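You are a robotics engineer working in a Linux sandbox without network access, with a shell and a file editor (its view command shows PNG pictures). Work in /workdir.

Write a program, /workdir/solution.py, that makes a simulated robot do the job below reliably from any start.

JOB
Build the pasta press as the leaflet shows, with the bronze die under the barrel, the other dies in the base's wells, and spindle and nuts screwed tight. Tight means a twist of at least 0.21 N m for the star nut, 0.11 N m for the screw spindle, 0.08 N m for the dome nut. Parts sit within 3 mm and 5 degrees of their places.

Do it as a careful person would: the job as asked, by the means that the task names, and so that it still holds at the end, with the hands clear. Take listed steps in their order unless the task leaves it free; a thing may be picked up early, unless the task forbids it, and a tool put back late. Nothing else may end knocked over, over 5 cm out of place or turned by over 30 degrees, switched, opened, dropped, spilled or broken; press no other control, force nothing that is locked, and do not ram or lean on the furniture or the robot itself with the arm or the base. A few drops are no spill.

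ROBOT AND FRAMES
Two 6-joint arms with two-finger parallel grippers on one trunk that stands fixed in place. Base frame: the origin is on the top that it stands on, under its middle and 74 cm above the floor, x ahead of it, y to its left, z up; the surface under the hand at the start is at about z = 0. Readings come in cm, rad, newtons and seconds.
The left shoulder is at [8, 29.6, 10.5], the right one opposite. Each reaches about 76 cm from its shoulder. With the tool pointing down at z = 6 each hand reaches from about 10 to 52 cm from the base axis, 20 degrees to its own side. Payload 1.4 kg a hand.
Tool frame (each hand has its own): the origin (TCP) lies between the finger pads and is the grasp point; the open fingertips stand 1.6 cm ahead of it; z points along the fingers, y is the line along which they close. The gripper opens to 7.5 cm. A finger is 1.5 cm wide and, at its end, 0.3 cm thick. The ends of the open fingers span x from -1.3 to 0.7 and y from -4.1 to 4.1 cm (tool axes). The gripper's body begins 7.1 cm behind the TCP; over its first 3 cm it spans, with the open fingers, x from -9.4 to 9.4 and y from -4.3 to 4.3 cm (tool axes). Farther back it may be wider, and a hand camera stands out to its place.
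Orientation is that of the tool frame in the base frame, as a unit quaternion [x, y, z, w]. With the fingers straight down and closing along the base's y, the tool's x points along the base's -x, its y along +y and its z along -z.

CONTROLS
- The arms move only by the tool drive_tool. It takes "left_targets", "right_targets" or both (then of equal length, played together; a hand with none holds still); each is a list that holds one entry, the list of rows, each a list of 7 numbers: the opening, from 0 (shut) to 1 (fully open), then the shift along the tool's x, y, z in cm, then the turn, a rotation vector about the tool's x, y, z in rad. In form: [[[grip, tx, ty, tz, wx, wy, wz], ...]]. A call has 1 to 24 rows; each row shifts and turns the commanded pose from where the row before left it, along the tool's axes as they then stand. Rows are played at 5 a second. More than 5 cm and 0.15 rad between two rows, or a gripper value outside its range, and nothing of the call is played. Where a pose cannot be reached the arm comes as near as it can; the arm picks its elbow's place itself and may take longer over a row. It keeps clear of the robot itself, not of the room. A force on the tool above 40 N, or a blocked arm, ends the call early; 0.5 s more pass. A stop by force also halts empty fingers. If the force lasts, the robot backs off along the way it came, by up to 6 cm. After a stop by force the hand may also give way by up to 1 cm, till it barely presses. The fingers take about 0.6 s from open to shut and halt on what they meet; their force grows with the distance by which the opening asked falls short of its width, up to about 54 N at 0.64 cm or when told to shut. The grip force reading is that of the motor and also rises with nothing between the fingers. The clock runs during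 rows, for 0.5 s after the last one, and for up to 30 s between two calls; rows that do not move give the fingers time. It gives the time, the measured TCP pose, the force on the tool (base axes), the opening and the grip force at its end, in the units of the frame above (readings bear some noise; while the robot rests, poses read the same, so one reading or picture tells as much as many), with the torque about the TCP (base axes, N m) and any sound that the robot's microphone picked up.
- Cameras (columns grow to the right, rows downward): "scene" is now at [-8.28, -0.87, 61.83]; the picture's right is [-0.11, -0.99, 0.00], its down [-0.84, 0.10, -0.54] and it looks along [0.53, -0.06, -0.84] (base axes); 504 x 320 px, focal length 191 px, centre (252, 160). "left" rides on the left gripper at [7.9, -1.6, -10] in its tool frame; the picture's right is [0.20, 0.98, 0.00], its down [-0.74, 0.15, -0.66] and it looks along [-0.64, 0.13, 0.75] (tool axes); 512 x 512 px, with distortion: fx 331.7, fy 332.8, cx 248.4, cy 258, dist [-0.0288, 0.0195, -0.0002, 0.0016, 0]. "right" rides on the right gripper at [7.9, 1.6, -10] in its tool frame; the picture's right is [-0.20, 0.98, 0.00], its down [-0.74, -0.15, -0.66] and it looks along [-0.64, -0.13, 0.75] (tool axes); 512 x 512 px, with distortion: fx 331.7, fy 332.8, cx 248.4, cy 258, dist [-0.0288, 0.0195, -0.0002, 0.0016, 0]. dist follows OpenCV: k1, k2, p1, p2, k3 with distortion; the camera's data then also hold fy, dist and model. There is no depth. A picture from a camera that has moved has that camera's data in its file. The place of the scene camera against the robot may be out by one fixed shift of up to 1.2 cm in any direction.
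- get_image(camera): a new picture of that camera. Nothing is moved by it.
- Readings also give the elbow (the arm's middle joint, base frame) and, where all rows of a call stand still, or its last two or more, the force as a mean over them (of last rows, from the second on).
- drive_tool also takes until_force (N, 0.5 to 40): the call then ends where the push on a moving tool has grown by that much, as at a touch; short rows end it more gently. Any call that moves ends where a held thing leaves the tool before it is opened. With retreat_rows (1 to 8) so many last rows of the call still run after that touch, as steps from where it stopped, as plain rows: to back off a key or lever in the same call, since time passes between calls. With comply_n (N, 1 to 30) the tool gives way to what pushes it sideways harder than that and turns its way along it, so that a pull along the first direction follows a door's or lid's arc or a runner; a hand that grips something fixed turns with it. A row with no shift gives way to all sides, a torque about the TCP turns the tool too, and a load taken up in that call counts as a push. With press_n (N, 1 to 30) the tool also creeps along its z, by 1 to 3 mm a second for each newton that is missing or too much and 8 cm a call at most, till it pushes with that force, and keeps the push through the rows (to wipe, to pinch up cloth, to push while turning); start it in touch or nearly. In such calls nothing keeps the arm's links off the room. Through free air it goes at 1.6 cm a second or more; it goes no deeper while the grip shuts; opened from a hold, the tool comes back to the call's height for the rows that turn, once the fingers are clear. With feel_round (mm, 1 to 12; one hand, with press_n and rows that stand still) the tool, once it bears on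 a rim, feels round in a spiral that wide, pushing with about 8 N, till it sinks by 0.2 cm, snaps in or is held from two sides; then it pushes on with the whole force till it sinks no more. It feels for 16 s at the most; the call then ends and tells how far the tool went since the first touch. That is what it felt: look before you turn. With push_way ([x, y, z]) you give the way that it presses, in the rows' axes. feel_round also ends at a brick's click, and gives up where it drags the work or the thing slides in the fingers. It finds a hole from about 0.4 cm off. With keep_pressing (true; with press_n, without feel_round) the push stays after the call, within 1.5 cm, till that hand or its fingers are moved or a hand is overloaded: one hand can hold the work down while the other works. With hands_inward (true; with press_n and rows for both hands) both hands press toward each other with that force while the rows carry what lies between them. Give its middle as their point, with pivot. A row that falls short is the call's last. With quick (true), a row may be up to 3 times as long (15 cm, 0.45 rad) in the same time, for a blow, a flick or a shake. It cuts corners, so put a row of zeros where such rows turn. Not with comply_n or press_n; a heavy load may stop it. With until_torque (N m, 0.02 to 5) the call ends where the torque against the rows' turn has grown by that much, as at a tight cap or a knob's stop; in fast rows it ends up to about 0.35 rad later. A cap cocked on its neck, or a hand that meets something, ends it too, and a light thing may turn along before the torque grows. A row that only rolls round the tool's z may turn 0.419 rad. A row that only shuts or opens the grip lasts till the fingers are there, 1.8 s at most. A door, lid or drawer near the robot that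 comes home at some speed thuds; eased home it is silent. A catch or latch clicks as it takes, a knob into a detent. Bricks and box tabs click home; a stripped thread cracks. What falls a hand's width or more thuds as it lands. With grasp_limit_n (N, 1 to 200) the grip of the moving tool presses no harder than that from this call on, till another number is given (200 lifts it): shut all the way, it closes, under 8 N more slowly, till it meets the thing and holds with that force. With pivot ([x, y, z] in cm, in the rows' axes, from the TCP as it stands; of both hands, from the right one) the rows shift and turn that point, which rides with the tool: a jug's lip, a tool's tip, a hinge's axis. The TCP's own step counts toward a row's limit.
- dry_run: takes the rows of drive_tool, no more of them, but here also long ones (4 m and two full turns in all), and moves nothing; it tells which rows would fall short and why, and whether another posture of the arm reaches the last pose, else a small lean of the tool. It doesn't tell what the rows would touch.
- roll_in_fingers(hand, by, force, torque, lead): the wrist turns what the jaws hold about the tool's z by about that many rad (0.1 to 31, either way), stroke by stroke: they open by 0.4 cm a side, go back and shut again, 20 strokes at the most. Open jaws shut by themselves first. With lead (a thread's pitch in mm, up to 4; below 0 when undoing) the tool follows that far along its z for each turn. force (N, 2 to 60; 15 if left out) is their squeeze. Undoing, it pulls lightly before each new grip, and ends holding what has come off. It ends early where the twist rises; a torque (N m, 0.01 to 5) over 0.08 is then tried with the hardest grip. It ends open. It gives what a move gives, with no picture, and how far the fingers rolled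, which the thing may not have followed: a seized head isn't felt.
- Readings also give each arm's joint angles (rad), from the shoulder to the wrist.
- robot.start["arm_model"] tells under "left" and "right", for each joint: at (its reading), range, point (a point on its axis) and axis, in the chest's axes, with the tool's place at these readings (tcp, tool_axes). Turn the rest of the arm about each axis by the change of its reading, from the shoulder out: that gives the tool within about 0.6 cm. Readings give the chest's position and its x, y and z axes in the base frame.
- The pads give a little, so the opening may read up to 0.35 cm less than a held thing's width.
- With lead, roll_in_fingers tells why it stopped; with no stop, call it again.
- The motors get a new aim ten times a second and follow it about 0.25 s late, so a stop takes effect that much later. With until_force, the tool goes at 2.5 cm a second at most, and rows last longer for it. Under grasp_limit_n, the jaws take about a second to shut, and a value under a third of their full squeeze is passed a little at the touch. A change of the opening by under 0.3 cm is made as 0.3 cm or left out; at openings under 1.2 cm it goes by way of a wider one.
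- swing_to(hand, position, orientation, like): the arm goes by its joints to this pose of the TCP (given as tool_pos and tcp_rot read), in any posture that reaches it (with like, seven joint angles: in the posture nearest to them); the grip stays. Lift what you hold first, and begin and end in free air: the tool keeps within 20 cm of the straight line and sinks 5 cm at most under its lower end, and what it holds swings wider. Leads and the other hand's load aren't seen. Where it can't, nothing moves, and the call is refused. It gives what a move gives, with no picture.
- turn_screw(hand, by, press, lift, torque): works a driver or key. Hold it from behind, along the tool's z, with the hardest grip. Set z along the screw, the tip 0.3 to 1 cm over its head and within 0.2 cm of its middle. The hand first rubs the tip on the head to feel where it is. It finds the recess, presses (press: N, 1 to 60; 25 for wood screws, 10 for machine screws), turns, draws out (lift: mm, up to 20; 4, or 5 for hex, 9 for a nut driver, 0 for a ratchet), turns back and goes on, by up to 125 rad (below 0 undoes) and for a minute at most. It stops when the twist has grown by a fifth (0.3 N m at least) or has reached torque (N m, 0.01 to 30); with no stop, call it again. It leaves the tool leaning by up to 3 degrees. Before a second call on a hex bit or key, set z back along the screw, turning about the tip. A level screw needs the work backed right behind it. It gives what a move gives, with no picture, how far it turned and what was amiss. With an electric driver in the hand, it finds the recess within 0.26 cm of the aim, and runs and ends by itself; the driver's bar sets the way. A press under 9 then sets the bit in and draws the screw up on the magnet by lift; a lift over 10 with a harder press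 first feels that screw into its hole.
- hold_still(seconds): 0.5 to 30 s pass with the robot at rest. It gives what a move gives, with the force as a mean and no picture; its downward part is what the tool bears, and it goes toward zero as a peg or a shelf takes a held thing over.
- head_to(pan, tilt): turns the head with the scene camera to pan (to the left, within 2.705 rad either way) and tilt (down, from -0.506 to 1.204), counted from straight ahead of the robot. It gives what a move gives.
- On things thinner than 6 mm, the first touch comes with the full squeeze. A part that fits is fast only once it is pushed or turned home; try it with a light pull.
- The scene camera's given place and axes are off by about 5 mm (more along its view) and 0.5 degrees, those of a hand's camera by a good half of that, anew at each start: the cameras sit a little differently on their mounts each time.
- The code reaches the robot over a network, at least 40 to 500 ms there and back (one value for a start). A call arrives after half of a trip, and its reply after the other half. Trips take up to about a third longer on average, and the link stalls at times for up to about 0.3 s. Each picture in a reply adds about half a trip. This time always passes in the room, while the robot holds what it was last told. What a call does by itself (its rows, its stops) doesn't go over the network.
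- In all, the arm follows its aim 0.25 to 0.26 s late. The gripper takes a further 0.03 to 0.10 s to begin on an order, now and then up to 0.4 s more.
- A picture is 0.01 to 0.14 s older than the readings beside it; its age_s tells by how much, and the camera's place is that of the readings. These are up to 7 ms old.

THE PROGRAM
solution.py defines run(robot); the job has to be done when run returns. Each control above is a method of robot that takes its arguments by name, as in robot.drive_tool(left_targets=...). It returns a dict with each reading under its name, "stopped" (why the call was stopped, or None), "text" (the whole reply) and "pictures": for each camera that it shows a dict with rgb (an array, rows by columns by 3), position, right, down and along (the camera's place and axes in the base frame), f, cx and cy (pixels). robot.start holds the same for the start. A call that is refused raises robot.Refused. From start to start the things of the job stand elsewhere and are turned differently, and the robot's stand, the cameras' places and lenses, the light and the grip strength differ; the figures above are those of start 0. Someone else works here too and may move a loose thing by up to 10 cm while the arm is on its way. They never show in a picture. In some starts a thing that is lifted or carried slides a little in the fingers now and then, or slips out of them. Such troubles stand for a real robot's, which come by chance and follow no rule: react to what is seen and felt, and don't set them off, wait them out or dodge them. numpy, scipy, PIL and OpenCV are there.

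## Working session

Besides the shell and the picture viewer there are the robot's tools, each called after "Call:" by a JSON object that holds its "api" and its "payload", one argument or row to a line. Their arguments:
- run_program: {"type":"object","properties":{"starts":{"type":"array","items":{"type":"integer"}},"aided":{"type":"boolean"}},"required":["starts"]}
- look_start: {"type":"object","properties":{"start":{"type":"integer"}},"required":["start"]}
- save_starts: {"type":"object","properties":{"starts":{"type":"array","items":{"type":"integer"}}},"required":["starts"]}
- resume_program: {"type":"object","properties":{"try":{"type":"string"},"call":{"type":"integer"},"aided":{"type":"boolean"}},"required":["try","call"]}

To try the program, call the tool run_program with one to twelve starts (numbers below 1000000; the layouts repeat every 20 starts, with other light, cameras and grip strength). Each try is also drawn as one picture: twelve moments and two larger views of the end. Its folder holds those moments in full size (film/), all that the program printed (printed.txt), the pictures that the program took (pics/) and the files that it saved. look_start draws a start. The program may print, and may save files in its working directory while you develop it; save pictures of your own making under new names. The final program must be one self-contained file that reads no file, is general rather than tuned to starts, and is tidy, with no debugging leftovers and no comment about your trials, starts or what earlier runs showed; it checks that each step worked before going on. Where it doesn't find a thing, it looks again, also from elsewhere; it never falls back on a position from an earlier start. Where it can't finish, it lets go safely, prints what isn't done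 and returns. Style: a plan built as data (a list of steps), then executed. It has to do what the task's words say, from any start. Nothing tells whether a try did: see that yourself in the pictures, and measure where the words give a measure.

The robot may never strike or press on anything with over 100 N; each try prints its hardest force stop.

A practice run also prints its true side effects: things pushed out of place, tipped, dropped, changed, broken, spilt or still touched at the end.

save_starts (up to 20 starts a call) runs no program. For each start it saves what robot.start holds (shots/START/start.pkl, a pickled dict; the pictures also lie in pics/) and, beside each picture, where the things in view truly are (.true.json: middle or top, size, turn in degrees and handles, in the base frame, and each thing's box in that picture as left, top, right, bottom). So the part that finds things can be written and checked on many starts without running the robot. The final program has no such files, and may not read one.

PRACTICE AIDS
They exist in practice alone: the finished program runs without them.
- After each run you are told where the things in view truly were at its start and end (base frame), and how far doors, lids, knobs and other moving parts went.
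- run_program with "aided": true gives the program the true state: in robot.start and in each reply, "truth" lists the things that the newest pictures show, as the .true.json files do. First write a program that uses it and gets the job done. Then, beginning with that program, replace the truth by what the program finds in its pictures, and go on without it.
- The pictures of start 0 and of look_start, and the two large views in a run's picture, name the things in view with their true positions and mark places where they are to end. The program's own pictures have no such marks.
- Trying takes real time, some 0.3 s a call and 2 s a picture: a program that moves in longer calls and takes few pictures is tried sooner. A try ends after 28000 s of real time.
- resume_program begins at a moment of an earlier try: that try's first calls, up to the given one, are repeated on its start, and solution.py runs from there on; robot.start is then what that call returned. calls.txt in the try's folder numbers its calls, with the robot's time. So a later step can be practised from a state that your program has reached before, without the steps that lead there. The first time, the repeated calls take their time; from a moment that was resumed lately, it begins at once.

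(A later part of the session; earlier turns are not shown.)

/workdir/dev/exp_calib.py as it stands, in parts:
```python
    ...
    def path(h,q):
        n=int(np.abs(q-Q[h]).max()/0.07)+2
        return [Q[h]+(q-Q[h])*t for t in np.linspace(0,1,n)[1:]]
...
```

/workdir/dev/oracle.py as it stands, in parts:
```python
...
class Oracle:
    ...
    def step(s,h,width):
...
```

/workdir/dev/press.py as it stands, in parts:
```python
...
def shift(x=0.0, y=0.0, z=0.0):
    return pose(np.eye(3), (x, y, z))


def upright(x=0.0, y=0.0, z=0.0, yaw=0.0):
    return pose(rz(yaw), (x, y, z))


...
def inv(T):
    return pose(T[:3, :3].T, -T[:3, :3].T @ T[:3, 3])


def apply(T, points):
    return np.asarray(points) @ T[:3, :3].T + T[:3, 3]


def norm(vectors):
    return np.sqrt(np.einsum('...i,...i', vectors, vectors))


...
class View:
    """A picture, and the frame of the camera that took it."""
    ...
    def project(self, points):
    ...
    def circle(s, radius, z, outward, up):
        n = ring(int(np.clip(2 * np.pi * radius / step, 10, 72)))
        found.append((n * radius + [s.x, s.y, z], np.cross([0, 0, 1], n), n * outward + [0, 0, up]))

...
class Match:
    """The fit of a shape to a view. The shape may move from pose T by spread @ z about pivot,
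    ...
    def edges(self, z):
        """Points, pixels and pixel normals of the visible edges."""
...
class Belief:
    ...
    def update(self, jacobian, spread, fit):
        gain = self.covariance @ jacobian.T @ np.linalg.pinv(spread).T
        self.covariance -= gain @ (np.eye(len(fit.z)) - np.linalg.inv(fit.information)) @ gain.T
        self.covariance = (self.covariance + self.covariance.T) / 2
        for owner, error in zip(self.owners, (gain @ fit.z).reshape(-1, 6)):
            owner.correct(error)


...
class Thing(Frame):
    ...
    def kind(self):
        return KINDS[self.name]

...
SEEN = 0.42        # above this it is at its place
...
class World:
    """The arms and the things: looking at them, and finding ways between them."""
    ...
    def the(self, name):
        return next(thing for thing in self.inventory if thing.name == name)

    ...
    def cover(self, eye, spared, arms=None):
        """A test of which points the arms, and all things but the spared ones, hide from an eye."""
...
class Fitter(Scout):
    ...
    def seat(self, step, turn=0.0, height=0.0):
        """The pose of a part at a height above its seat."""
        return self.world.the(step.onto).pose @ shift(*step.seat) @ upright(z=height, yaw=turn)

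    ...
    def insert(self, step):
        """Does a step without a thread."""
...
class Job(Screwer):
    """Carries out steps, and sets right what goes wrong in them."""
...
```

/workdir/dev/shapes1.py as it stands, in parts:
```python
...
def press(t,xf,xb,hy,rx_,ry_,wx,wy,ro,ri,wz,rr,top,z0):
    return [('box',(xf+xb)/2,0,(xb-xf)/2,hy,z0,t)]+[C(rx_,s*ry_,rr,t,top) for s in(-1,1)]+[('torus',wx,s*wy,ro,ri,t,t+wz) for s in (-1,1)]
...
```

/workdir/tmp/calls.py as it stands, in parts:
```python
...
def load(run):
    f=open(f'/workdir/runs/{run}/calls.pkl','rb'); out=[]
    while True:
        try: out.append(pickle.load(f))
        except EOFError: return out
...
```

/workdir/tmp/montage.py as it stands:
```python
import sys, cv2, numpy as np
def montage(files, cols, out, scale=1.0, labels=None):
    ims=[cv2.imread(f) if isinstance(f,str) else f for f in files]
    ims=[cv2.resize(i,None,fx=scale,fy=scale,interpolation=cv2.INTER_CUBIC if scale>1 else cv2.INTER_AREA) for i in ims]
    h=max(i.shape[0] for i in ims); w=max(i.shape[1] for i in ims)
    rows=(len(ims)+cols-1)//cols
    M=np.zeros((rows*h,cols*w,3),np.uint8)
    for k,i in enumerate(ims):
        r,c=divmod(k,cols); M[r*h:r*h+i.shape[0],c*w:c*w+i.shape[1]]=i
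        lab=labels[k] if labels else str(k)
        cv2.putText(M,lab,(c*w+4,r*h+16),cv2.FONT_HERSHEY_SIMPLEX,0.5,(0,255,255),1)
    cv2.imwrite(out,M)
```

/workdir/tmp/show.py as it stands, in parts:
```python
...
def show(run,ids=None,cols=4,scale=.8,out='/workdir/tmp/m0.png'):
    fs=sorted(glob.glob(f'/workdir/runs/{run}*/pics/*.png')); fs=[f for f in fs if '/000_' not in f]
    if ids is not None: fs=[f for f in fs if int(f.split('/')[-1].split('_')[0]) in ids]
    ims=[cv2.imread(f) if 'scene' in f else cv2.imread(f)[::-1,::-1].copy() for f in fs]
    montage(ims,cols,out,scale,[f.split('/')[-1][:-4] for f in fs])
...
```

```bash
cd /workdir; (python3 dev/oracle.py "[10,11,12,13,14,15,16,17,18,19]" > tmp/w/oracle_all_b.txt 2>&1 &) ; cat src/30_vision.py; cat dev/rig.py dev/steps.py dev/truth.py build.py
```

```text
# ---------------------------------------------------------------- fitting edges to pictures

LINEAR = ((np.arange(256) / 255) ** 2.2).astype(np.float32)


def camera_pose(picture):
    axes = np.column_stack([picture['right'], picture['down'], picture['along']])
    return pose(Rotation.from_matrix(axes).as_matrix(), picture['position'])


class View:
    """A picture, and the frame of the camera that took it."""

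    def __init__(self, picture, camera):
        self.camera, self.pose = camera, camera.pose
        self.rgb = np.asarray(picture['rgb'], np.uint8)
        self.light = cv2.GaussianBlur(LINEAR[self.rgb], (0, 0), 0.7)
        self.focal = np.array([picture['f'], picture.get('fy', picture['f'])])
        self.centre = np.array([picture['cx'], picture['cy']]) - 0.5
        self.distortion = np.array(picture.get('dist', np.zeros(5)))
        self._map_edges()

    def _map_edges(self):
        """Thin edges as doubled-angle vectors, blurred to three widths."""
        smooth = cv2.GaussianBlur(self.rgb.astype(np.float32), (0, 0), 1.0)
        gx, gy = cv2.Sobel(smooth, -1, 1, 0, scale=1 / 8), cv2.Sobel(smooth, -1, 0, 1, scale=1 / 8)
        a, b = (gx * gx - gy * gy).sum(2), 2 * (gx * gy).sum(2)
        size, angle = np.sqrt(np.hypot(a, b)), np.arctan2(b, a)
        v, u = np.indices(size.shape, np.float32)
        du, dv = np.cos(angle / 2), np.sin(angle / 2)
        ridge = np.all([size >= cv2.remap(size, u + s * du, v + s * dv, cv2.INTER_LINEAR) for s in BOTH], 0)
        self.grain = 2.0 * float(np.median(size)) + 1.5
        weight = ridge * size ** 2 / (size ** 2 + self.grain ** 2)
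        vectors = np.dstack([weight * np.cos(angle), weight * np.sin(angle)]).astype(np.float32)
        self.maps = {blur: cv2.GaussianBlur(vectors, (0, 0), blur) * (2.5 * blur) for blur in (1, 2, 4)}

    @property
    def eye(self):
        return self.pose[:3, 3]

    def project(self, points):
        local = apply(inv(self.pose), points)
        depth = np.maximum(local[..., 2], 0.5)
        x, y = np.clip(local[..., 0] / depth, -3, 3), np.clip(local[..., 1] / depth, -3, 3)
        k1, k2, p1, p2, _ = self.distortion
        r2 = x * x + y * y
        grow = 1 + k1 * r2 + k2 * r2 * r2
        bent = np.stack([x * grow + 2 * p1 * x * y + p2 * (r2 + 2 * x * x),
                         y * grow + 2 * p2 * x * y + p1 * (r2 + 2 * y * y)], -1)
        return np.where(local[..., 2:] > 0.5, bent * self.focal + self.centre, -999)

    def covers(self, pixels):
        return ((pixels > 3) & (pixels < np.array(self.rgb.shape[1::-1]) - 4)).all(-1)

    def read(self, image, pixels):
        """The values of one of this view's images at pixels; zero outside it."""
        u, v = np.moveaxis(np.clip(pixels + 0.5, 0, np.array(image.shape[1::-1]) - 1).astype(int), -1, 0)
        return image[v, u] * self.covers(pixels)[..., None]

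    def tints(self, points):
        """The square root of the light at those of the points that lie in the picture."""
        pixels = self.project(points)
        return np.sqrt(self.read(self.light, pixels[self.covers(pixels)]) + 1e-4)

    def flow(self, points, pivot):
        """How the points' pixels move (n x 2 x 6) under a small shift and turn about pivot."""
        local = apply(inv(self.pose), points)
        J = np.zeros((len(points), 2, 3))
        J[:, 0, 0], J[:, 1, 1] = self.focal[:, None] / local[:, 2]
        J[:, :, 2] = -local[:, :2] * self.focal / local[:, 2:] ** 2
        J = J @ self.pose[:3, :3].T
        return np.concatenate([J, -J @ skew(points - pivot)], 2)

    def crossings(self, pixels, normals, reach):
        """Offsets and weights of the edges that cross each normal.

        Edges are placed in linear light, where the lens's blur does not shift them.
        """
        offsets = np.arange(-reach - 0.5, reach + 0.75, 0.5)
        along = normals[:, None, ::-1] * [-1, 1]
        profile = 0
        for side in (-1.5, 0, 1.5):
            at = (pixels[:, None] + offsets[:, None] * normals[:, None] + side * along).astype(np.float32)
            profile = profile + cv2.remap(self.light, at, None, cv2.INTER_CUBIC, borderMode=cv2.BORDER_REPLICATE) / 3
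        change = norm(profile[:, 2:] - profile[:, :-2])
        a, b, c = change[:, :-2], change[:, 1:-1], change[:, 2:]
        peak = (b > a) & (b >= c)
        contrast = 116 * b / (profile[:, 2:-2].mean(2).clip(0) + 0.01) ** 0.55
        weight = peak * contrast ** 2 / (contrast ** 2 + self.grain ** 2)
        weight *= 0.35 + 0.65 * contrast / (contrast.max(1, keepdims=True) + 1e-6)
        return offsets[2:-2] + 0.25 * peak * (a - c) / np.minimum(a - 2 * b + c, -1e-9), weight


def outline(shape, eye, step):
    """Points and tangents, about step apart, on those edges of a shape that an eye sees."""
    found = []  # points, tangents, and the ways in which the points must border on air

    def circle(s, radius, z, outward, up):
        n = ring(int(np.clip(2 * np.pi * radius / step, 10, 72)))
        found.append((n * radius + [s.x, s.y, z], np.cross([0, 0, 1], n), n * outward + [0, 0, up]))

    def line(p, q, air):
        way = np.subtract(q, p)
        count = int(np.clip(norm(way) / step, 1, 50))
        found.append((p + (np.arange(count)[:, None] + 0.5) / count * way,
                      np.tile(way / norm(way), (count, 1)), np.tile(air, (count, 1))))

    for s in shape:
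        if s.form == 'line':
            line(s[1:4], s[4:7], [0, 0, 0])
        elif s.form == 'box':
            for k in BOTH:
                for z, up in ((s.z0, 1), (s.z1, -1)):
                    line([s.x - s.a, s.y + k * s.b, z], [s.x + s.a, s.y + k * s.b, z], [0, k, up])
                    line([s.x + k * s.a, s.y - s.b, z], [s.x + k * s.a, s.y + s.b, z], [k, 0, up])
                for m in BOTH:
                    line([s.x + k * s.a, s.y + m * s.b, s.z0], [s.x + k * s.a, s.y + m * s.b, s.z1], [k, m, 0])
        elif s.form == 'tube':
            for z, up in ((s.z0, 1), (s.z1, -1)):
                circle(s, s.a, z, 1, up)
                if s.b:
                    circle(s, s.b, z, -1, up)
            x, y = eye[:2] - [s.x, s.y]
            for k in BOTH:
                n = rz(np.arctan2(y, x) + k * np.arccos(min(1, s.a / np.hypot(x, y))))[:, 0]
                line(n * s.a + [s.x, s.y, s.z0], n * s.a + [s.x, s.y, s.z1], n)
        elif s.form == 'mark':
            circle(s, s.a, s.z1, 0, 1)
        elif s.form == 'torus':
            n = ring(int(np.clip(2 * np.pi * s.a / step, 16, 60)))
            core, along = n * (s.a + s.b) / 2 + [s.x, s.y, (s.z0 + s.z1) / 2], np.cross([0, 0, 1], n)
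            side = np.cross(along, eye - core)
            side /= norm(side)[:, None]
            found.extend((core + k * side * (s.a - s.b) / 2, along, k * side) for k in BOTH)
        elif s.form == 'dome':
            middle = np.array([s.x, s.y, s.z1 - s.a])
            u = np.cross(eye - middle, [0, 0, 1])
            v = np.cross(u, eye - middle)
            u, v = u / norm(u), v / norm(v)
            angle = np.linspace(0.3, np.pi - 0.3, 16)[:, None]
            n = np.cos(angle) * u + np.sin(angle) * v
            found.append((middle + s.a * n, np.cos(angle) * v - np.sin(angle) * u, n))
    points, tangents, air = (np.concatenate(column) for column in zip(*found))
    keep = np.ones(len(points), bool)
    for s in shape:
        if s.form in ('box', 'tube'):
            keep &= (distance(s, points + 0.04 * air) >= 0) & ~hides(s, points, eye)
    return points[keep], tangents[keep]


Fit = namedtuple('Fit', 'z information share count')
NO_FIT = Fit(None, None, 0.0, 0)


class Match:
    """The fit of a shape to a view. The shape may move from pose T by spread @ z about pivot,
    with z a priori standard normal; hidden(points) tells what other things cover."""

    def __init__(self, view, shape, T, spread, pivot, hidden):
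        self.view, self.shape, self.T, self.spread, self.pivot, self.hidden = view, shape, T, spread, pivot, hidden

    def edges(self, z):
        """Points, pixels and pixel normals of the visible edges."""
        view, T = self.view, nudge(self.T, self.spread @ z, self.pivot)
        range_ = norm(view.eye - self.pivot)
        points, tangents = outline(self.shape, apply(inv(T), view.eye), 4 * range_ / view.focal[0])
        points = apply(T, points)
        pixels = view.project(points)
        along = view.project(points + 0.01 * tangents @ T[:3, :3].T) - pixels
        keep = view.covers(pixels) & (norm(along) > 0.002 * view.focal[0] / range_)
        if keep.any():
            keep[keep] = ~self.hidden(points[keep])
        return points[keep], pixels[keep], along[keep, ::-1] * [-1, 1] / norm(along[keep])[:, None]

    def search(self):
        """A few good values of z, by random trials that narrow down."""
        size = self.spread.shape[1]
        points, pixels, normals = self.edges(np.zeros(size))
        if len(points) < 8:
            return []
        random = np.random.default_rng(1)
        some = random.permutation(len(points))[:160]
        flow = self.view.flow(points[some], self.pivot) @ self.spread
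        values, axes = np.linalg.eigh(np.einsum('nik,nil->kl', flow, flow) / len(some))
        widths = np.sqrt(np.maximum(values, 1e-9))
        if widths.max() < 1.3:
            return [np.zeros(size)]
        pixels, flow = pixels[some].astype(np.float32), flow.reshape(-1, size).astype(np.float32)
        nx, ny = normals[some].T.astype(np.float32)
        doubled = np.column_stack([nx * nx - ny * ny, 2 * nx * ny])
        trials = 1.3 * random.standard_normal((int(np.clip(12 * np.prod(np.maximum(widths / 4, 1)), 200, 9000)), size))
        trials[0] = 0
        for blur, keep, jitter in ((4, 30, 4), (4, 24, 3), (2, 16, 2), (2, 12, 1.5), (1, 8, 1), (1, 6, 0.6), (1, 3, 0)):
            at = pixels + (trials.astype(np.float32) @ flow.T).reshape(len(trials), -1, 2)
            agreement = (cv2.remap(self.view.maps[blur], at, None, cv2.INTER_LINEAR) * doubled).sum(2)
            order = np.argsort(0.004 * (trials ** 2).sum(1) - np.minimum(agreement, 0.8).mean(1))
            moves, best = trials @ axes * widths, []
            while len(order) and len(best) < keep:
                best.append(order[0])
                order = order[norm(moves[order] - moves[order[0]]) > 1.5 * blur + 1]
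            trials = trials[best]
            if jitter:
                steps = random.standard_normal((len(best), 24, size)) * np.minimum(jitter / widths, 0.6) @ axes.T
                steps[:, 0] = 0
                trials = (trials[:, None] + steps).reshape(-1, size)
        return list(trials)

    def refine(self, z, rounds=((1.6, 1.2, 1.0), (1.0, 0.8, 0.7), (0.7, 0.7, 0.7))):
        """The fit to a fraction of a pixel, with the share of the edge points that met an edge."""
        for widths in rounds:
            points, pixels, normals = self.edges(z)
            if len(points) < 8:
                return NO_FIT
            flow = self.view.flow(points, self.pivot + self.spread[:3] @ z)
            J = np.einsum('ni,nij->nj', normals, flow) @ self.spread
            offsets, weights = self.view.crossings(pixels, normals, 4)
            step = np.zeros(len(z))
            for width in widths:
                votes = weights * np.exp(-0.5 * ((offsets - (J @ step)[:, None]) / width) ** 2)
                total = votes.sum(1)
                trust = total / (total + 0.15) / 1.2 ** 2
                information = (J.T * trust) @ J + np.eye(len(z))
                step = np.linalg.solve(information, J.T @ (trust * (votes * offsets).sum(1) / (total + 1e-9)) - z)
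            z = z + step
        return Fit(z, information, float(np.minimum(total / 0.6, 1).mean()), len(points))

    def best(self):
        def merit(fit):
            return fit.share * fit.count / (fit.count + 10) - 0.004 * fit.z @ fit.z if fit.count else -1
        fits = [self.refine(z, ((1.6, 1.2, 1.0, 0.8),)) for z in self.search()]
        fit = max(fits, key=merit, default=NO_FIT)
        return self.refine(fit.z, ((1.0, 0.8, 0.7), (0.7, 0.7, 0.7))) if fit.count else NO_FIT


CELL = 2.0  # the table is searched in squares of this size


def table_round(view, cells, reach):
    """Those cells that have bare table round them, and its tint there."""
    tints = view.tints(cells)
    ratio = tints / tints[np.argsort(tints[:, 2])[len(tints) // 2:]].mean(0)
    bare = (ratio.min(1) > 0.5) & (np.ptp(ratio, axis=1) < 0.15)
    weights = np.exp(-cdist(cells, cells, 'sqeuclidean') / reach ** 2)
    keep = weights @ bare > 0.25 * weights.sum(1)
    weights = weights[keep] * bare
    return cells[keep], weights @ tints / weights.sum(1)[:, None]


def sightings(view, kind, shape, cells, step):
    """Where colour and edges speak for a thing on these cells, the best first: each pose, and a cost for its colour."""
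    cells, table = table_round(view, cells, min(kind.radius, 10) + 3)
    offsets = np.arange((step - CELL) / 2, CELL / 2, step)
    spots = (cells @ [1, 1j, 0] + (offsets[:, None] + 1j * offsets).reshape(-1, 1)).ravel()
    if not len(spots):
        return
    table, away = np.tile(table, (len(offsets) ** 2, 1)), spots - view.eye @ [1, 1j, 0]
    eye = np.array([-np.median(np.abs(away)), 0, view.eye[2]])
    blur = min(view.maps, key=lambda blur: abs(blur - 0.8 * step * view.focal[0] / norm(eye)))

    def pixels(points, which):
        level = spots[which, None] + (away / np.abs(away))[which, None] * (points @ [1, 1j, 0])
        return view.project(np.dstack(np.broadcast_arrays(level.real, level.imag, points[:, 2])))

    found = []
    half_turn = 1.1 if kind.lines else np.pi / max(kind.fold, 1)  # the leaflet faces its reader
    for yaw in np.arange(-half_turn, half_turn, 1.2 * step / kind.radius) if kind.fold else [0.0]:
        turn = rz(yaw)
        tint = np.sqrt(np.median(view.read(view.light, pixels(kind.core @ turn.T, slice(None))), 1)) / table
        cost = 3 * np.maximum(norm(tint - TINTS[kind.colour]) - 0.1, 0) ** 2
        which = np.flatnonzero(cost < 0.3)
        points, tangents = outline(shape, eye @ turn, kind.radius / 20)
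        some = np.linspace(0, len(points) - 1, min(len(points), 90)).astype(int)
        at = pixels(points[some] @ turn.T, which)
        along = (pixels((points + 0.01 * tangents)[some] @ turn.T, which) - at) @ [1, 1j] + 1e-9
        agreement = -(view.read(view.maps[blur], at) @ [1, -1j] * (along / np.abs(along)) ** 2).real
        found.append(np.column_stack([np.minimum(agreement, 0.8).mean(1) - cost[which], cost[which],
                                      spots[which].real, spots[which].imag, yaw + np.angle(away[which]), tint[which]]))
    found = np.concatenate(found)
    while len(found):
        score, cost, x, y, yaw, *tint = found[np.argmax(found[:, 0])]
        log('        sight', kind.colour, score, cost, x, y, yaw, np.array(tint))  # DEBUG
        yield upright(x, y, 0, yaw), cost
        found = found[(norm(found[:, 2:4] - [x, y]) > 2 + step) | (np.cos(kind.fold * (found[:, 4] - yaw)) < 0) & (kind.fold == 1)]
"""development rig: call counting, overlays, state pickles"""
import press, pickle, time, os, json, traceback
from press import *
np.set_printoptions(precision=2,suppress=True,linewidth=170)
class Rob:
    def __init__(s,robot,n=0):
        s._r=robot; s.start=robot.start; s.Refused=robot.Refused; s.n=n; s.t=robot.start.get('t',0); s.last=robot.start; s.f=open('calls.pkl','wb'); s.t0=time.time()
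        pickle.dump(('start',{},robot.start,n),s.f)
    def __getattr__(s,name):
        if name.startswith('_'): raise AttributeError(name)
        f=getattr(s._r,name)
        def call(**k):
            t0=time.time(); r=f(**k); r['real']=time.time()-t0; s.n+=1; s.t=r.get('t',s.t)
            if 't' in r: s.last=r
            if r.get('truth'): s.truth=r['truth']
            pickle.dump((name,k,r,s.n),s.f); s.f.flush()
            if r.get('stopped'): log('STOPPED',r['stopped'])
            return r
        return call
R=[None]
def fmt(a):
    if isinstance(a,(float,np.floating)): return f'{a:.2f}'
    if isinstance(a,np.ndarray) and a.shape==(6,): return '['+' '.join(f'{10*x:.1f}' for x in a[:3])+' mm '+' '.join(f'{np.degrees(x):.1f}' for x in a[3:])+' deg]'
    return str(a)
LOGF=[None]
def log(*a):
    if LOGF[0] is None: LOGF[0]=open('log.txt','w')
    print(f'{R[0].n:4d} {R[0].t:6.1f}',*[fmt(x) for x in a],file=LOGF[0],flush=True)
press.log=log
def overlay(w,view,shares,name):
    im=cv2.resize(view.rgb[:,:,::-1],None,fx=2,fy=2,interpolation=cv2.INTER_CUBIC)
    for t,sh in shares.items():
        if sh is None: continue
        m=Match(view,t.kind.shape,t.pose,np.zeros((6,1)),t.middle,w.cover(view.eye,[t]))
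        for p in m.edges(np.zeros(1))[1]: cv2.circle(im,(int((p[0]*2+.5)*16),int((p[1]*2+.5)*16)),14,(0,255,0) if sh>SEEN else (255,0,255),-1,cv2.LINE_AA,4)
    if view.rgb.shape[0]==512: im=im[::-1,::-1].copy()
    os.makedirs('ov',exist_ok=True); cv2.imwrite(f'ov/{name}.jpg',im,[cv2.IMWRITE_JPEG_QUALITY,88])
_study=World.study
def study(w,view,things):
    before={t:t.middle-view.eye for t in things}
    sh=_study(w,view,things)
    cam=next((a.name for a in w.arms if a.camera is view.camera),'scene')
    log('   look',cam,'; '.join(f'{t.name} {s:.2f} d{10*norm(t.middle-view.eye-before[t]):.1f}' for t,s in sh.items() if s is not None))
    overlay(w,view,sh,f'{R[0].n:04d}')
    rob=w.robot; w.robot=None
    for a in w.arms: a.robot=None
    cov=w.belief.covariance; w.belief.covariance=None
    with open('looks.pkl','ab') as f: pickle.dump((R[0].n,cam,view.pose,w,[sh.get(t) for t in w.things]),f)
    w.belief.covariance=cov; w.robot=rob
    for a in w.arms: a.robot=rob
    return sh
World.study=study
def set_robot(job,robot):
    job.world.robot=robot
    for a in job.world.arms: a.robot=robot
def save(job,tag):
    rob=job.world.robot; set_robot(job,None); os.makedirs('st',exist_ok=True)
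    pickle.dump((job,tag),open(f'st/{rob.n}.pkl','wb')); set_robot(job,rob); log('SAVED',tag)
def begin(robot):
    """returns rob, job or None, tag"""
    cfg=json.load(open('/workdir/dev/cfg.json'))
    if cfg.get('resume'):
        run,n=cfg['resume']; job,tag=pickle.load(open(f'/workdir/runs/{run}/st/{n}.pkl','rb'))
        R[0]=Rob(robot,n); set_robot(job,R[0]); return R[0],job,tag,cfg
    R[0]=Rob(robot); return R[0],None,None,cfg
from rig import *
from truth import *
def which(robot):
    b=[t for t in robot.start['truth'] if t['name']=='press base'][0]
    return min(range(20),key=lambda n:norm(dict(layout(n))['base'][:2,3]-tpose(b)[:2,3]))
def setup(rob):
    job=Job(rob); w=job.world; furnish(w,which(rob),0.3)
    for a in w.arms: a.rise()
    for a in w.arms: job.park(a)
    for a,names in zip(w.arms,(['steel die','rack','base'],['piston','base'])):
        for n in names:
            t=w.the(n); p=t.pose[:3,3]; pts=p+np.concatenate([ring(8)*6,[[0,0,0]]])
            q=w.vantage(a,pts,(24,42),lambda eye:(eye[2]-p[2])/norm(eye-p)**1.5,[t],[w.other(a).q])
            job.go(a,q); w.study(w.look(a),w.near(p,25))
        job.park(a)
    return job
def run(robot):
    rob,job,k,cfg=begin(robot)
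    try:
        if job is None: job=setup(rob); k=0; save(job,0)
        exec(cfg.get('fix',''))
        for k in range(k,cfg['until']):
            if k in cfg.get('skip',[]): continue
            log('STEP',k,PLAN[k].part); job.do(PLAN[k]); save(job,k+1)
    except Exception: log(traceback.format_exc()[-900:])
    print('real',round(time.time()-rob.t0),'cpu',round(time.process_time()))
from press import *
import json,glob,pickle,os
NAME={'press base':'base','brass washer':'washer','crosshead bar':'crosshead','brass barrel':'barrel','nylon piston':'piston','hand wheel':'wheel','screw spindle':'spindle'}
def tpose(t):
    T=upright(*t['centre'][:2],t['foot_top_z'][0],np.radians(t['yaw']+90))
    return T@shift(x=3) if t['name']=='press base' else T
def layout(n):
    """all that is known of layout n: list of (name, pose)"""
    f=f'/workdir/dev/layouts/{n%20}.pkl'
    return [(NAME.get(t['name'],t['name']),tpose(t)) for t in pickle.load(open(f,'rb'))]
def rebuild():
    os.makedirs('/workdir/dev/layouts',exist_ok=True)
    for n in range(20):
        got=[]
        def take(ts):
            for t in ts:
                same=[g for g in got if g['name']==t['name']]
                if len(same)<(2 if t['name'] in('short pillar','long pillar','brass washer','star nut') else 1) and not any(norm(np.subtract(g['centre'],t['centre']))<1.5 for g in same): got.append(t)
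        for f in glob.glob(f'/workdir/shots/{n}/pics/*.true.json'): take(json.load(open(f))['things'])
        for f in glob.glob('/workdir/runs/0*/log.pkl'):
            r=f.split('/')[-2]
            if int(r.split('start')[1])%20==n and int(r[:3]) in SURVEYS:
                for l in pickle.load(open(f,'rb')): take(l[2].get('truth',[]))
        pickle.dump(got,open(f'/workdir/dev/layouts/{n}.pkl','wb')); print(n,len(got),end='; ')
SURVEYS=(5,8,11,12)
def rack_of(L):
    pil=[T for k,T in L if 'pillar' in k]; p=np.array([T[:2,3] for T in pil]); d=np.linalg.svd(p-p.mean(0))[2][0]; d*=np.sign(d@pil[0][:2,1])
    return upright(*p.mean(0),0,np.arctan2(-d[0],d[1]))
def furnish(w,n,noise=0.0,place=0.5):
    L=layout(n); rng=np.random.default_rng(n)
    def off(T): return shift(*rng.normal(0,noise,2))@T
    for k,T in L:
        if 'pillar' not in k and k not in('washer','spindle'): w.add(k,None,off(T),standing(KINDS[k],place,0.05))
    rack=w.add('rack',None,off(rack_of(L)),standing(KINDS['rack'],place,0.03))
    for k,*p in RACK: w.add(k,rack,shift(*p),standing(KINDS[k],0.05))
    w.add('leaflet',None,w.the('base').pose@upright(12.5,-21,0,-0.1),np.zeros(6))
if __name__=='__main__': rebuild()
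import glob,sys
src=''.join(open(f).read() for f in sorted(glob.glob('/workdir/src/*.py')))
open('/workdir/dev/press.py','w').write(src)
if len(sys.argv)>1 and sys.argv[1]=='final': open('/workdir/solution.py','w').write(''.join(l for l in src.splitlines(True) if '# DEBUG' not in l))
elif len(sys.argv)>1: open('/workdir/solution.py','w').write(f"import sys\nsys.path.insert(0,'/workdir/dev')\nfrom {sys.argv[1]} import run\n")
```

```bash
cd /workdir; df -h /workdir | tail -1; du -sh runs; cat tmp/zoom.py tmp/ov.py; ls runs/024_start101 runs/024_start101/pics | head -30; cat tmp/w/oracle_all_*.txt; free -m
```

```text
/dev/vda        252G  3.3G   78G   5% /
1.1G	runs
import sys,glob,pickle,cv2; sys.path.insert(0,'/workdir/dev'); sys.path.insert(0,'/workdir/tmp')
from rig import *
from calls import load
run=glob.glob(f'/workdir/runs/{sys.argv[1]}*')[0]; ids=eval(sys.argv[2]); name=sys.argv[3]; half=int(sys.argv[4]) if len(sys.argv)>4 else 70; z=float(sys.argv[5]) if len(sys.argv)>5 else 0
f=open(run+'/looks.pkl','rb'); L={}
while True:
    try: l=pickle.load(f)
    except EOFError: break
    if l[0] in ids: L[l[0]]=l
P={n:r for nm,k,r,n in load(run.split('/')[-1]) if n in ids}
tiles=[]
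for n in ids:
    _,cam,vp,w,sh=L[n]; v=View(P[n]['pictures'][cam],w.head); v.pose=vp
    ts=w.all(name); t=next((t for t in ts if t.parent in w.arms),max(ts,key=lambda t:t.pose[2,3])); c=v.project(apply(t.pose,[0,0,z])); S=400/(2*half)
    M=np.array([[S,0,200-S*c[0]],[0,S,200-S*c[1]]]); 
    if cam!='scene': M=np.array([[-S,0,200+S*c[0]],[0,-S,200+S*c[1]]])
    im=cv2.warpAffine(v.rgb[:,:,::-1],M,(400,400),flags=cv2.INTER_CUBIC)
    for u,s in zip(w.things,sh):
        if s is None: continue
        for p in Match(v,u.kind.shape,u.pose,np.zeros((6,1)),u.middle,w.cover(v.eye,[u])).edges(np.zeros(1))[1]:
            q=M@[*p,1]; cv2.circle(im,(int(q[0]*16),int(q[1]*16)),18,(0,255,255) if u is t else (0,255,0) if s>SEEN else (255,0,255),-1,cv2.LINE_AA,4)
    cv2.putText(im,f'{n} {cam}',(5,15),0,.5,(255,255,255),1); tiles.append(im)
while len(tiles)%4 and len(tiles)>4: tiles.append(0*tiles[0])
cv2.imwrite('/workdir/tmp/m0.png',np.vstack([np.hstack(tiles[i:i+4]) for i in range(0,len(tiles),4)]))
import sys,glob; sys.path.insert(0,'/workdir/tmp')
from montage import *
a=sys.argv; fs=sorted(glob.glob(f'/workdir/runs/{a[1]}*/ov/*.jpg'))
ids=eval(a[2]); fs=[f for f in fs if int(f[-8:-4]) in ids]
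montage(fs,int(a[3]) if len(a)>3 else 3,'/workdir/tmp/m0.png',float(a[4]) if len(a)>4 else .6,[f[-8:-4] for f in fs])
runs/024_start101:
calls.pkl
calls.txt
film
film.png
log.txt
looks.pkl
ov
pics
printed.txt
solution.py
st

runs/024_start101/pics:
534_right.json
534_right.png
538_left.json
538_left.png
541_left.json
541_left.png
552_left.json
552_left.png
553_right.json
553_right.png
557_left.json
557_left.png
558_right.json
558_right.png
562_left.json
562_left.png
               total        used        free      shared  buff/cache   available
Mem:            3984         397        3432          13         375        3587
Swap:              0           0           0
```

```bash
cd /workdir; python3 - <<'E'
import pickle
f=open('runs/024_start101/calls.pkl','rb'); L=[]
try:
    while 1: L.append(pickle.load(f))
except EOFError: pass
r=[l for l in L if l[2].get('truth')][-1]
print(r[0], list(r[2].keys()))
for t in r[2]['truth']: print({k:v for k,v in t.items() if k not in('box',)})
E
tail -30 runs/024_start101/calls.txt | cut -c1-150 | tail -4
```

```text
drive_tool ['stopped', 'text', 't', 'left_tool_pos', 'left_tcp_rot', 'left_force', 'left_wrist_torque', 'left_grip_width', 'left_grip_force', 'left_joint angles', 'left_elbow', 'right_tool_pos', 'right_tcp_rot', 'right_force', 'right_wrist_torque', 'right_grip_width', 'right_grip_force', 'right_joint angles', 'right_elbow', "left joints allow a turn about the tool's z of", 'chest position', 'chest axes', 'head pan, tilt', 'truth', 'pictures', 'real']
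{'name': 'press base', 'centre': [31.0, 10.1, 10.8], 'size': [17.0, 15.5, 21.6], 'yaw': -87.0, 'tilt': 0, 'foot_top_z': [0.0, 21.6]}
{'name': 'short pillar', 'centre': [34.2, 4.0, 4.6], 'size': [2.0, 2.0, 5.5], 'yaw': -115.0, 'tilt': 0, 'foot_top_z': [1.8, 7.3]}
{'name': 'long pillar', 'centre': [34.3, 4.0, 13.5], 'size': [2.0, 2.0, 9.5], 'yaw': -110.0, 'tilt': 0, 'foot_top_z': [8.7, 18.2]}
{'name': 'brass washer', 'centre': [34.2, 4.1, 21.8], 'size': [2.4, 2.4, 0.4], 'yaw': -133.0, 'tilt': 1, 'foot_top_z': [21.6, 22.1]}
{'name': 'short pillar', 'centre': [33.7, 16.4, 4.6], 'size': [2.0, 2.0, 5.5], 'yaw': 176.0, 'tilt': 0, 'foot_top_z': [1.8, 7.3]}
{'name': 'long pillar', 'centre': [33.7, 16.4, 13.5], 'size': [2.0, 2.0, 9.5], 'yaw': -67.0, 'tilt': 0, 'foot_top_z': [8.7, 18.2]}
{'name': 'brass washer', 'centre': [33.6, 16.4, 21.7], 'size': [2.4, 2.4, 0.4], 'yaw': -107.0, 'tilt': 1, 'foot_top_z': [21.5, 22.0]}
{'name': 'die plate', 'centre': [34.0, 10.2, 8.0], 'size': [15.4, 7.1, 1.4], 'yaw': -87.0, 'tilt': 0, 'foot_top_z': [7.3, 8.7]}
{'name': 'crosshead bar', 'centre': [33.9, 10.3, 21.0], 'size': [15.4, 3.9, 2.1], 'yaw': -87.0, 'tilt': 1, 'foot_top_z': [19.9, 22.2]}
{'name': 'white die', 'centre': [26.5, 13.4, 2.5], 'size': [4.8, 4.8, 1.4], 'yaw': -76.0, 'tilt': 0, 'foot_top_z': [1.8, 3.2]}
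{'name': 'steel die', 'centre': [26.8, 6.2, 2.5], 'size': [4.8, 4.8, 1.4], 'yaw': -148.0, 'tilt': 0, 'foot_top_z': [1.8, 3.2]}
{'name': 'brass barrel', 'centre': [34.2, 10.0, 11.8], 'size': [5.7, 5.7, 6.2], 'yaw': -28.0, 'tilt': 0, 'foot_top_z': [8.7, 14.9]}
{'name': 'nylon piston', 'centre': [34.1, 10.1, 12.1], 'size': [4.8, 4.8, 5.0], 'yaw': -47.0, 'tilt': 0, 'foot_top_z': [9.6, 14.6]}
{'name': 'hand wheel', 'centre': [33.8, 10.2, 26.3], 'size': [9.0, 9.0, 2.4], 'yaw': -17.0, 'tilt': 1, 'foot_top_z': [25.0, 27.6]}
{'name': 'star nut', 'centre': [18.8, 32.4, 1.0], 'size': [3.3, 2.9, 2.0], 'yaw': -78.0, 'tilt': 0, 'foot_top_z': [0.0, 2.0]}
{'name': 'star nut', 'centre': [17.8, 42.8, 1.0], 'size': [3.3, 2.9, 2.0], 'yaw': -114.0, 'tilt': 0, 'foot_top_z': [0.0, 2.0]}
747 1623.7 s drive_tool
748 1623.8 s get_image
749 1625.1 s get_image
750 1627.3 s drive_tool
```

```bash
cd /workdir; cat tmp/calls.py; cat > dev/rig.py <<'E'
"""development rig: call counting, overlays, state pickles"""
import press, pickle, time, os, json, traceback
from press import *
np.set_printoptions(precision=2,suppress=True,linewidth=170)
NAME={'press base':'base','brass washer':'washer','crosshead bar':'crosshead','brass barrel':'barrel','nylon piston':'piston','hand wheel':'wheel','screw spindle':'spindle'}
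def tpose(t):
    T=upright(*t['centre'][:2],t['foot_top_z'][0],np.radians(t['yaw']+90))
    return T@shift(x=3) if t['name']=='press base' else T
def lean(r):
    return {**r,'pictures':{c:{k:v for k,v in p.items() if k!='rgb'} for c,p in r.get('pictures',{}).items()}}
class Rob:
    def __init__(s,robot,n=0):
        s._r=robot; s.start=robot.start; s.Refused=robot.Refused; s.n=n; s.t=robot.start.get('t',0); s.last=robot.start; s.f=open('calls.pkl','wb'); s.t0=time.time(); s.known={}; s.truth=[]; s.job=None
        pickle.dump(('start',{},robot.start,n),s.f); s.watch(robot.start)
    def watch(s,r):
        if not r.get('truth'): return
        s.truth=r['truth']; held={a.load.name for a in s.job.world.arms if a.load} if s.job else ()
        for t in r['truth']:
            name=NAME.get(t['name'],t['name']); old=s.known.setdefault(name,[]); now=np.array(t['centre']+[t['tilt']/20]); most=2 if name in('short pillar','long pillar','washer','star nut') else 1
            d=[norm(now-o) for o in old]
            if len(old)<most and min(d,default=9)>1.5: old.append(now); continue
            k=int(np.argmin(d))
            if d[k]>.45:
                if len(old)==2:
                    rest=[np.array(u['centre']+[u['tilt']/20]) for u in r['truth'] if u['name']==t['name'] and u is not t]
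                    if rest and norm(rest[0]-old[k])<.45: k=1-k
                if name not in held and R[0]: log('    truth',name,old[k][:3],'->',now[:3],'tilt',t['tilt'])
                old[k]=now
    def __getattr__(s,name):
        if name.startswith('_'): raise AttributeError(name)
        f=getattr(s._r,name)
        def call(**k):
            t0=time.time(); r=f(**k); r['real']=time.time()-t0; s.n+=1; s.t=r.get('t',s.t)
            if 't' in r: s.last=r
            s.watch(r)
            pickle.dump((name,k,lean(r),s.n),s.f); s.f.flush()
            if r.get('stopped'): log('STOPPED',r['stopped'])
            for key in r:
                if 'sound' in key or 'heard' in key or 'out of reach' in key: log('NOTE',key,r[key])
            return r
        return call
R=[None]
def fmt(a):
    if isinstance(a,(float,np.floating)): return f'{a:.2f}'
    if isinstance(a,np.ndarray) and a.shape==(6,): return '['+' '.join(f'{10*x:.1f}' for x in a[:3])+' mm '+' '.join(f'{np.degrees(x):.1f}' for x in a[3:])+' deg]'
    return str(a)
LOGF=[None]
def log(*a):
    if LOGF[0] is None: LOGF[0]=open('log.txt','w')
    print(f'{R[0].n:4d} {R[0].t:6.1f}',*[fmt(x) for x in a],file=LOGF[0],flush=True)
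press.log=log
_study=World.study
def study(w,view,things,suspect=None):
    before={t:t.middle-view.eye for t in things}
    sh=_study(w,view,things,suspect)
    cam=next((a.name for a in w.arms if a.camera is view.camera),'scene')
    log('   look',cam,'; '.join(f'{t.name} {s:.2f} d{10*norm(t.middle-view.eye-before[t]):.1f}' for t,s in sh.items() if s is not None))
    rob=w.robot; w.robot=None
    for a in w.arms: a.robot=None
    cov=w.belief.covariance; w.belief.covariance=None
    with open('looks.pkl','ab') as f: pickle.dump((R[0].n,cam,view.pose,w,[sh.get(t) for t in w.things]),f)
    w.belief.covariance=cov; w.robot=rob
    for a in w.arms: a.robot=rob
    return sh
World.study=study
def set_robot(job,robot):
    job.world.robot=robot
    for a in job.world.arms: a.robot=robot
def save(job,tag):
    rob=job.world.robot; set_robot(job,None); os.makedirs('st',exist_ok=True)
    pickle.dump((job,tag),open(f'st/{rob.n}.pkl','wb')); set_robot(job,rob); log('SAVED',tag,'real',round(time.time()-rob.t0),'cpu',round(time.process_time()))
def true_place(rob,name,near):
    """the true pose of a thing in the true base's frame, nearest to a place in that frame"""
    b=[t for t in rob.truth if t['name']=='press base']
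    ts=[t for t in rob.truth if NAME.get(t['name'],t['name'])==name]
    if b and ts: rob.base=tpose(b[0])
    if not ts or not hasattr(rob,'base'): return None
    t=min(ts,key=lambda t:norm((inv(rob.base)@tpose(t))[:3,3]-near))
    return (inv(rob.base)@tpose(t))[:3,3],t['tilt'],t['yaw']
def begin(robot):
    """returns rob, job or None, tag"""
    cfg=json.load(open('/workdir/dev/cfg.json'))
    if cfg.get('resume'):
        run,n=cfg['resume']; job,tag=pickle.load(open(f'/workdir/runs/{run}/st/{n}.pkl','rb'))
        R[0]=Rob(robot,n); set_robot(job,R[0]); return R[0],job,tag,cfg
    R[0]=Rob(robot); return R[0],None,None,cfg
E
cat > dev/full.py <<'E'
"""the whole program with logs; cfg: resume [run, call], until, skip, limit (real s), fix (code)"""
from rig import *
class Enough(Exception): pass
_do,_survey,_init,_recover=Job.do,Job.survey,Job.__init__,Job.recover
def run(robot):
    rob,old,first,cfg=begin(robot); count=[-1]
    def init(j,r):
        if old: j.__dict__.update(old.__dict__)
        else: _init(j,r)
        rob.job=j
    def survey(j):
        if not old: _survey(j); save(j,0)
        job=j; exec(cfg.get('fix',''))
    def do(j,step):
        count[0]+=1; k=count[0]
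        if k<(first or 0) or k in cfg.get('skip',[]): return
        if k>=cfg.get('until',99) or time.time()-rob.t0>cfg.get('limit',1e9): raise Enough
        _do(j,step)
        near=(inv(j.world.the('base').pose)@j.seat(step))[:3,3]; got=true_place(rob,step.part,near)
        if got: log('TRUE',step.part,got[0],'tilt',got[1],'wanted',near)
        save(j,k+1)
    def recover(j,step,failures):
        save(j,count[0])
        if failures>cfg.get('patience',9) or time.time()-rob.t0>cfg.get('limit',1e9): raise Enough
        _recover(j,step,failures)
    Job.__init__,Job.survey,Job.do,Job.recover=init,survey,do,recover
    try: press.run(rob)
    except Enough: print('enough at',count[0])
    except Exception: log(traceback.format_exc()[-1200:]); print('CRASH at',count[0],traceback.format_exc()[-200:])
    print('real',round(time.time()-rob.t0),'cpu',round(time.process_time()))
E
cat > tmp/looks.py <<'E'
import sys,glob,pickle,cv2,json; sys.path.insert(0,'/workdir/dev'); sys.path.insert(0,'/workdir/tmp')
from rig import *
def folder(run): return sorted(glob.glob(f'/workdir/runs/{run}*'))[0]
def stream(f):
    f=open(f,'rb')
    while True:
        try: yield pickle.load(f)
        except (EOFError,pickle.UnpicklingError): return
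def calls(run): return list(stream(folder(run)+'/calls.pkl'))
def views(run,ids):
    """n -> (cam, view, world, shares)"""
    run=folder(run); L={l[0]:l for l in stream(run+'/looks.pkl') if l[0] in ids}; P={n:r for nm,k,r,n in stream(run+'/calls.pkl') if n in L}; out={}
    for n in sorted(L):
        _,cam,vp,w,sh=L[n]; p=P[n]['pictures'][cam]
        if 'rgb' not in p: p['rgb']=cv2.imread(f'{run}/pics/{n:03d}_{cam}.png')[:,:,::-1].copy()
        v=View(p,w.head if cam=='scene' else w.arms[cam=='right'].camera); v.pose=vp; out[n]=(cam,v,w,sh)
    return out
def tile(n,cam,v,w,sh,c=None,half=None,size=400,t=None,dots=True):
    H,W=v.rgb.shape[:2]
    if c is None: c,half=(W/2,H/2),W/2
    S=size/(2*half)*(1 if cam=='scene' else -1); M=np.array([[S,0,size/2-S*c[0]],[0,S,size/2-S*c[1]]])
    im=cv2.warpAffine(v.rgb[:,:,::-1],M,(size,size),flags=cv2.INTER_CUBIC)
    for u,s in zip(w.things,sh):
        if s is None or not dots: continue
        for p in Match(v,u.kind.lines or u.kind.shape,u.pose,np.zeros((6,1)),u.middle,w.cover(v.eye,[u])).edges(np.zeros(1))[1]:
            q=M@[*p,1]; cv2.circle(im,(int(q[0]*16),int(q[1]*16)),16,(0,255,255) if u is t else (0,255,0) if s>SEEN else (255,0,255),-1,cv2.LINE_AA,4)
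    cv2.putText(im,f'{n} {cam}',(5,15),0,.5,(255,255,255),1); return im
def sheet(tiles,cols=4):
    while len(tiles)%cols and len(tiles)>cols: tiles.append(0*tiles[0])
    cv2.imwrite('/workdir/tmp/m0.png',np.vstack([np.hstack(tiles[i:i+cols]) for i in range(0,len(tiles),cols)]))
E
cat > tmp/zoom.py <<'E'
from looks import *
a=sys.argv; name=a[3]; half=int(a[4]) if len(a)>4 else 70; z=float(a[5]) if len(a)>5 else 0; tiles=[]
for n,(cam,v,w,sh) in views(a[1],eval(a[2])).items():
    ts=[t for t in w.inventory if t.name==name]; t=next((t for t in ts if t.parent in w.arms),min(ts,key=lambda t:norm(v.project(t.middle)-256)+999*t.mounted))
    tiles.append(tile(n,cam,v,w,sh,v.project(apply(t.pose,[0,0,z])),half,400,t,len(a)<7))
sheet(tiles)
E
cat > tmp/ov.py <<'E'
from looks import *
a=sys.argv; cols=int(a[3]) if len(a)>3 else 3; size=int(a[4]) if len(a)>4 else 512
sheet([tile(n,*x,size=size) for n,x in views(a[1],eval(a[2])).items()],cols)
E
cat tmp/w/oracle_all_*.txt
```

```text
import sys,pickle; sys.path.insert(0,'/workdir/dev')
from press import *
np.set_printoptions(precision=1,suppress=True,linewidth=200)
RD=[2,4]
def load(run):
    f=open(f'/workdir/runs/{run}/calls.pkl','rb'); out=[]
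    while True:
        try: out.append(pickle.load(f))
        except EOFError: return out
def rd(r,h): return pose(Rotation.from_quat(r[h+'_tcp_rot']).as_matrix(),r[h+'_tool_pos'])
def walk(run):
    C=load(run); cmd={h:rd(C[0][2],h) for h in SIDES}
    for name,k,r,n in C[1:]:
        if name!='drive_tool': yield name,None,k,r,n,None,None; continue
        for h in SIDES:
            if h+'_targets' in k:
                qs=[]
                for row in k[h+'_targets'][0]:
                    cmd[h]=cmd[h]@pose(Rotation.from_rotvec(np.round(row[4:],RD[1])).as_matrix(),np.round(row[1:4],RD[0])); qs.append(joints_for(SIDES[h],cmd[h]))
                yield name,h,k,r,n,np.array(qs),joints_for(SIDES[h],rd(r,h))
if __name__=='__main__':
    a,b=int(sys.argv[2]),int(sys.argv[3]); last={}
    for name,h,k,r,n,qs,q in walk(sys.argv[1]):
        if h is None: continue
        if a<=n<=b:
            print(n,h[0],len(qs),'t',r['t'],'cmd-q',1e3*(qs[-1]-q),'dq',1e3*(q-last.get(h,q)),'lastdcmd',1e3*(qs[-1]-qs[max(-len(qs),-5)]),'F',np.array(r[h+'_force']),'pos',np.array(r[h+'_tool_pos']).round(2).tolist(),r[h+'_grip_width'])
        last[h]=q
```

```bash
cd /workdir; sleep 560; cat tmp/w/oracle_all_*.txt
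```

```text
0 sim 1777 (gripped 278) calls 816 pics 230 cpu 130 ['5:  5.0', 'r110', 'r110', 'r110', 'r110', '17: the right arm cannot reach that far', 'r110', '17: the right arm cannot reach that far', 'r110', '17: the right arm cannot reach that far', 'r110', '17: the right arm cannot reach that far', 'r110', '17: the right arm cannot reach that far', 'r110', '17: the right arm cannot reach that far', 'Stopped, as the dome nut failed 6 times. Not done: dome nut'] {} [np.float64(0.48), np.float64(0.47), 0, np.float64(0.33)]
2 sim 1299 (gripped 161) calls 603 pics 191 cpu 139 ['1: no free way for the left arm', '4: no free way for the right arm', '5:  5.3', 'l110', 'l120', '14: the left arm cannot reach that far', 'l120', '14: the left arm cannot reach that far', 'l120', '14: the left arm cannot reach that far', 'l120', '14: the left arm cannot reach that far', 'l120', '14: the left arm cannot reach that far', 'l120', '14: the left arm cannot reach that far', 'Stopped, as the star nut failed 6 times. Not done: star nut, spindle, '] {} [0, np.float64(0.49)]
3 sim 1834 (gripped 307) calls 841 pics 219 cpu 143 ['3: no free way for the left arm', '5:  5.1', 'r120', 'l110', 'l120', '15: the left arm cannot reach that far', 'r110', 'l110'] {} [np.float64(0.47), np.float64(0.28), np.float64(0.49), np.float64(0.29)]
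4 sim 1766 (gripped 278) calls 815 pics 232 cpu 151 ['1: no free way for the left arm', '5:  5.4', 'l110', 'l110', 'l110', 'l110', '17: the left arm cannot reach that far', 'l110', '17: the left arm cannot reach that far', 'l110', '17: the left arm cannot reach that far', 'l110', '17: the left arm cannot reach that far', 'l110', '17: the left arm cannot reach that far', 'l110', '17: the left arm cannot reach that far', 'Stopped, as the dome nut failed 6 times. Not done: dome nut'] {(6, 'right', 'base'): -0.2} [np.float64(0.48), np.float64(0.49), 0, np.float64(0.33)]
10 sim 1065 (gripped 92) calls 508 pics 177 cpu 98 ['3: staged 0.7', '5:  5.4', 'l110', '13: the left arm cannot reach that far', 'l110', '13: the left arm cannot reach that far', 'l110', '13: the left arm cannot reach that far', 'l110', '13: the left arm cannot reach that far', 'l110', '13: the left arm cannot reach that far', 'l110', '13: the left arm cannot reach that far', 'Stopped, as the star nut failed 6 times. Not done: star nut, star nut,'] {} [0]
11 sim 1768 (gripped 277) calls 816 pics 230 cpu 102 ['5:  5.1', 'r110', 'r120', 'r110', 'r120', '17: the right arm cannot reach that far', 'r120', '17: the right arm cannot reach that far', 'r120', '17: the right arm cannot reach that far', 'r120', '17: the right arm cannot reach that far', 'r120', '17: the right arm cannot reach that far', 'r120', '17: the right arm cannot reach that far', 'Stopped, as the dome nut failed 6 times. Not done: dome nut'] {(6, 'right', 'base'): -0.2} [np.float64(0.48), np.float64(0.48), 0, np.float64(0.33)]
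12 sim 1829 (gripped 278) calls 836 pics 233 cpu 134 ['s', '0: no watcher', '3: staged 1.0', '5:  5.1', 'l110', 'l110', 'l110', 'l110', '17: the left arm cannot reach that far', 'l110', '17: the left arm cannot reach that far', 'l110', '17: the left arm cannot reach that far', 'l110', '17: the left arm cannot reach that far', 'l110', '17: the left arm cannot reach that far', 'l110', '17: the left arm cannot reach that far', 'Stopped, as the dome nut failed 6 times. Not done: dome nut'] {} [np.float64(0.48), 0, np.float64(0.48), np.float64(0.33)]
13 sim 1879 (gripped 277) calls 864 pics 242 cpu 142 ['s', '3: staged 0.7', '4: no free way for the right arm', '5:  5.1', 'l110', '14: staged 1.1', 'l120', 'l120', 'l120', '17: the left arm cannot reach that far', 'l120', '17: the left arm cannot reach that far', 'l120', '17: the left arm cannot reach that far', 'l120', '17: the left arm cannot reach that far', 'l120', '17: the left arm cannot reach that far', 'l120', '17: the left arm cannot reach that far', 'Stopped, as the dome nut failed 6 times. Not done: dome nut'] {} [np.float64(0.48), np.float64(0.47), 0, np.float64(0.32)]
14 sim 1817 (gripped 297) calls 831 pics 217 cpu 136 ['5:  5.0', 'l110', 'l120', 'l120', '17: staged 0.3', 'l110'] {} [np.float64(0.29), np.float64(0.48), np.float64(0.47), np.float64(0.32)]
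```

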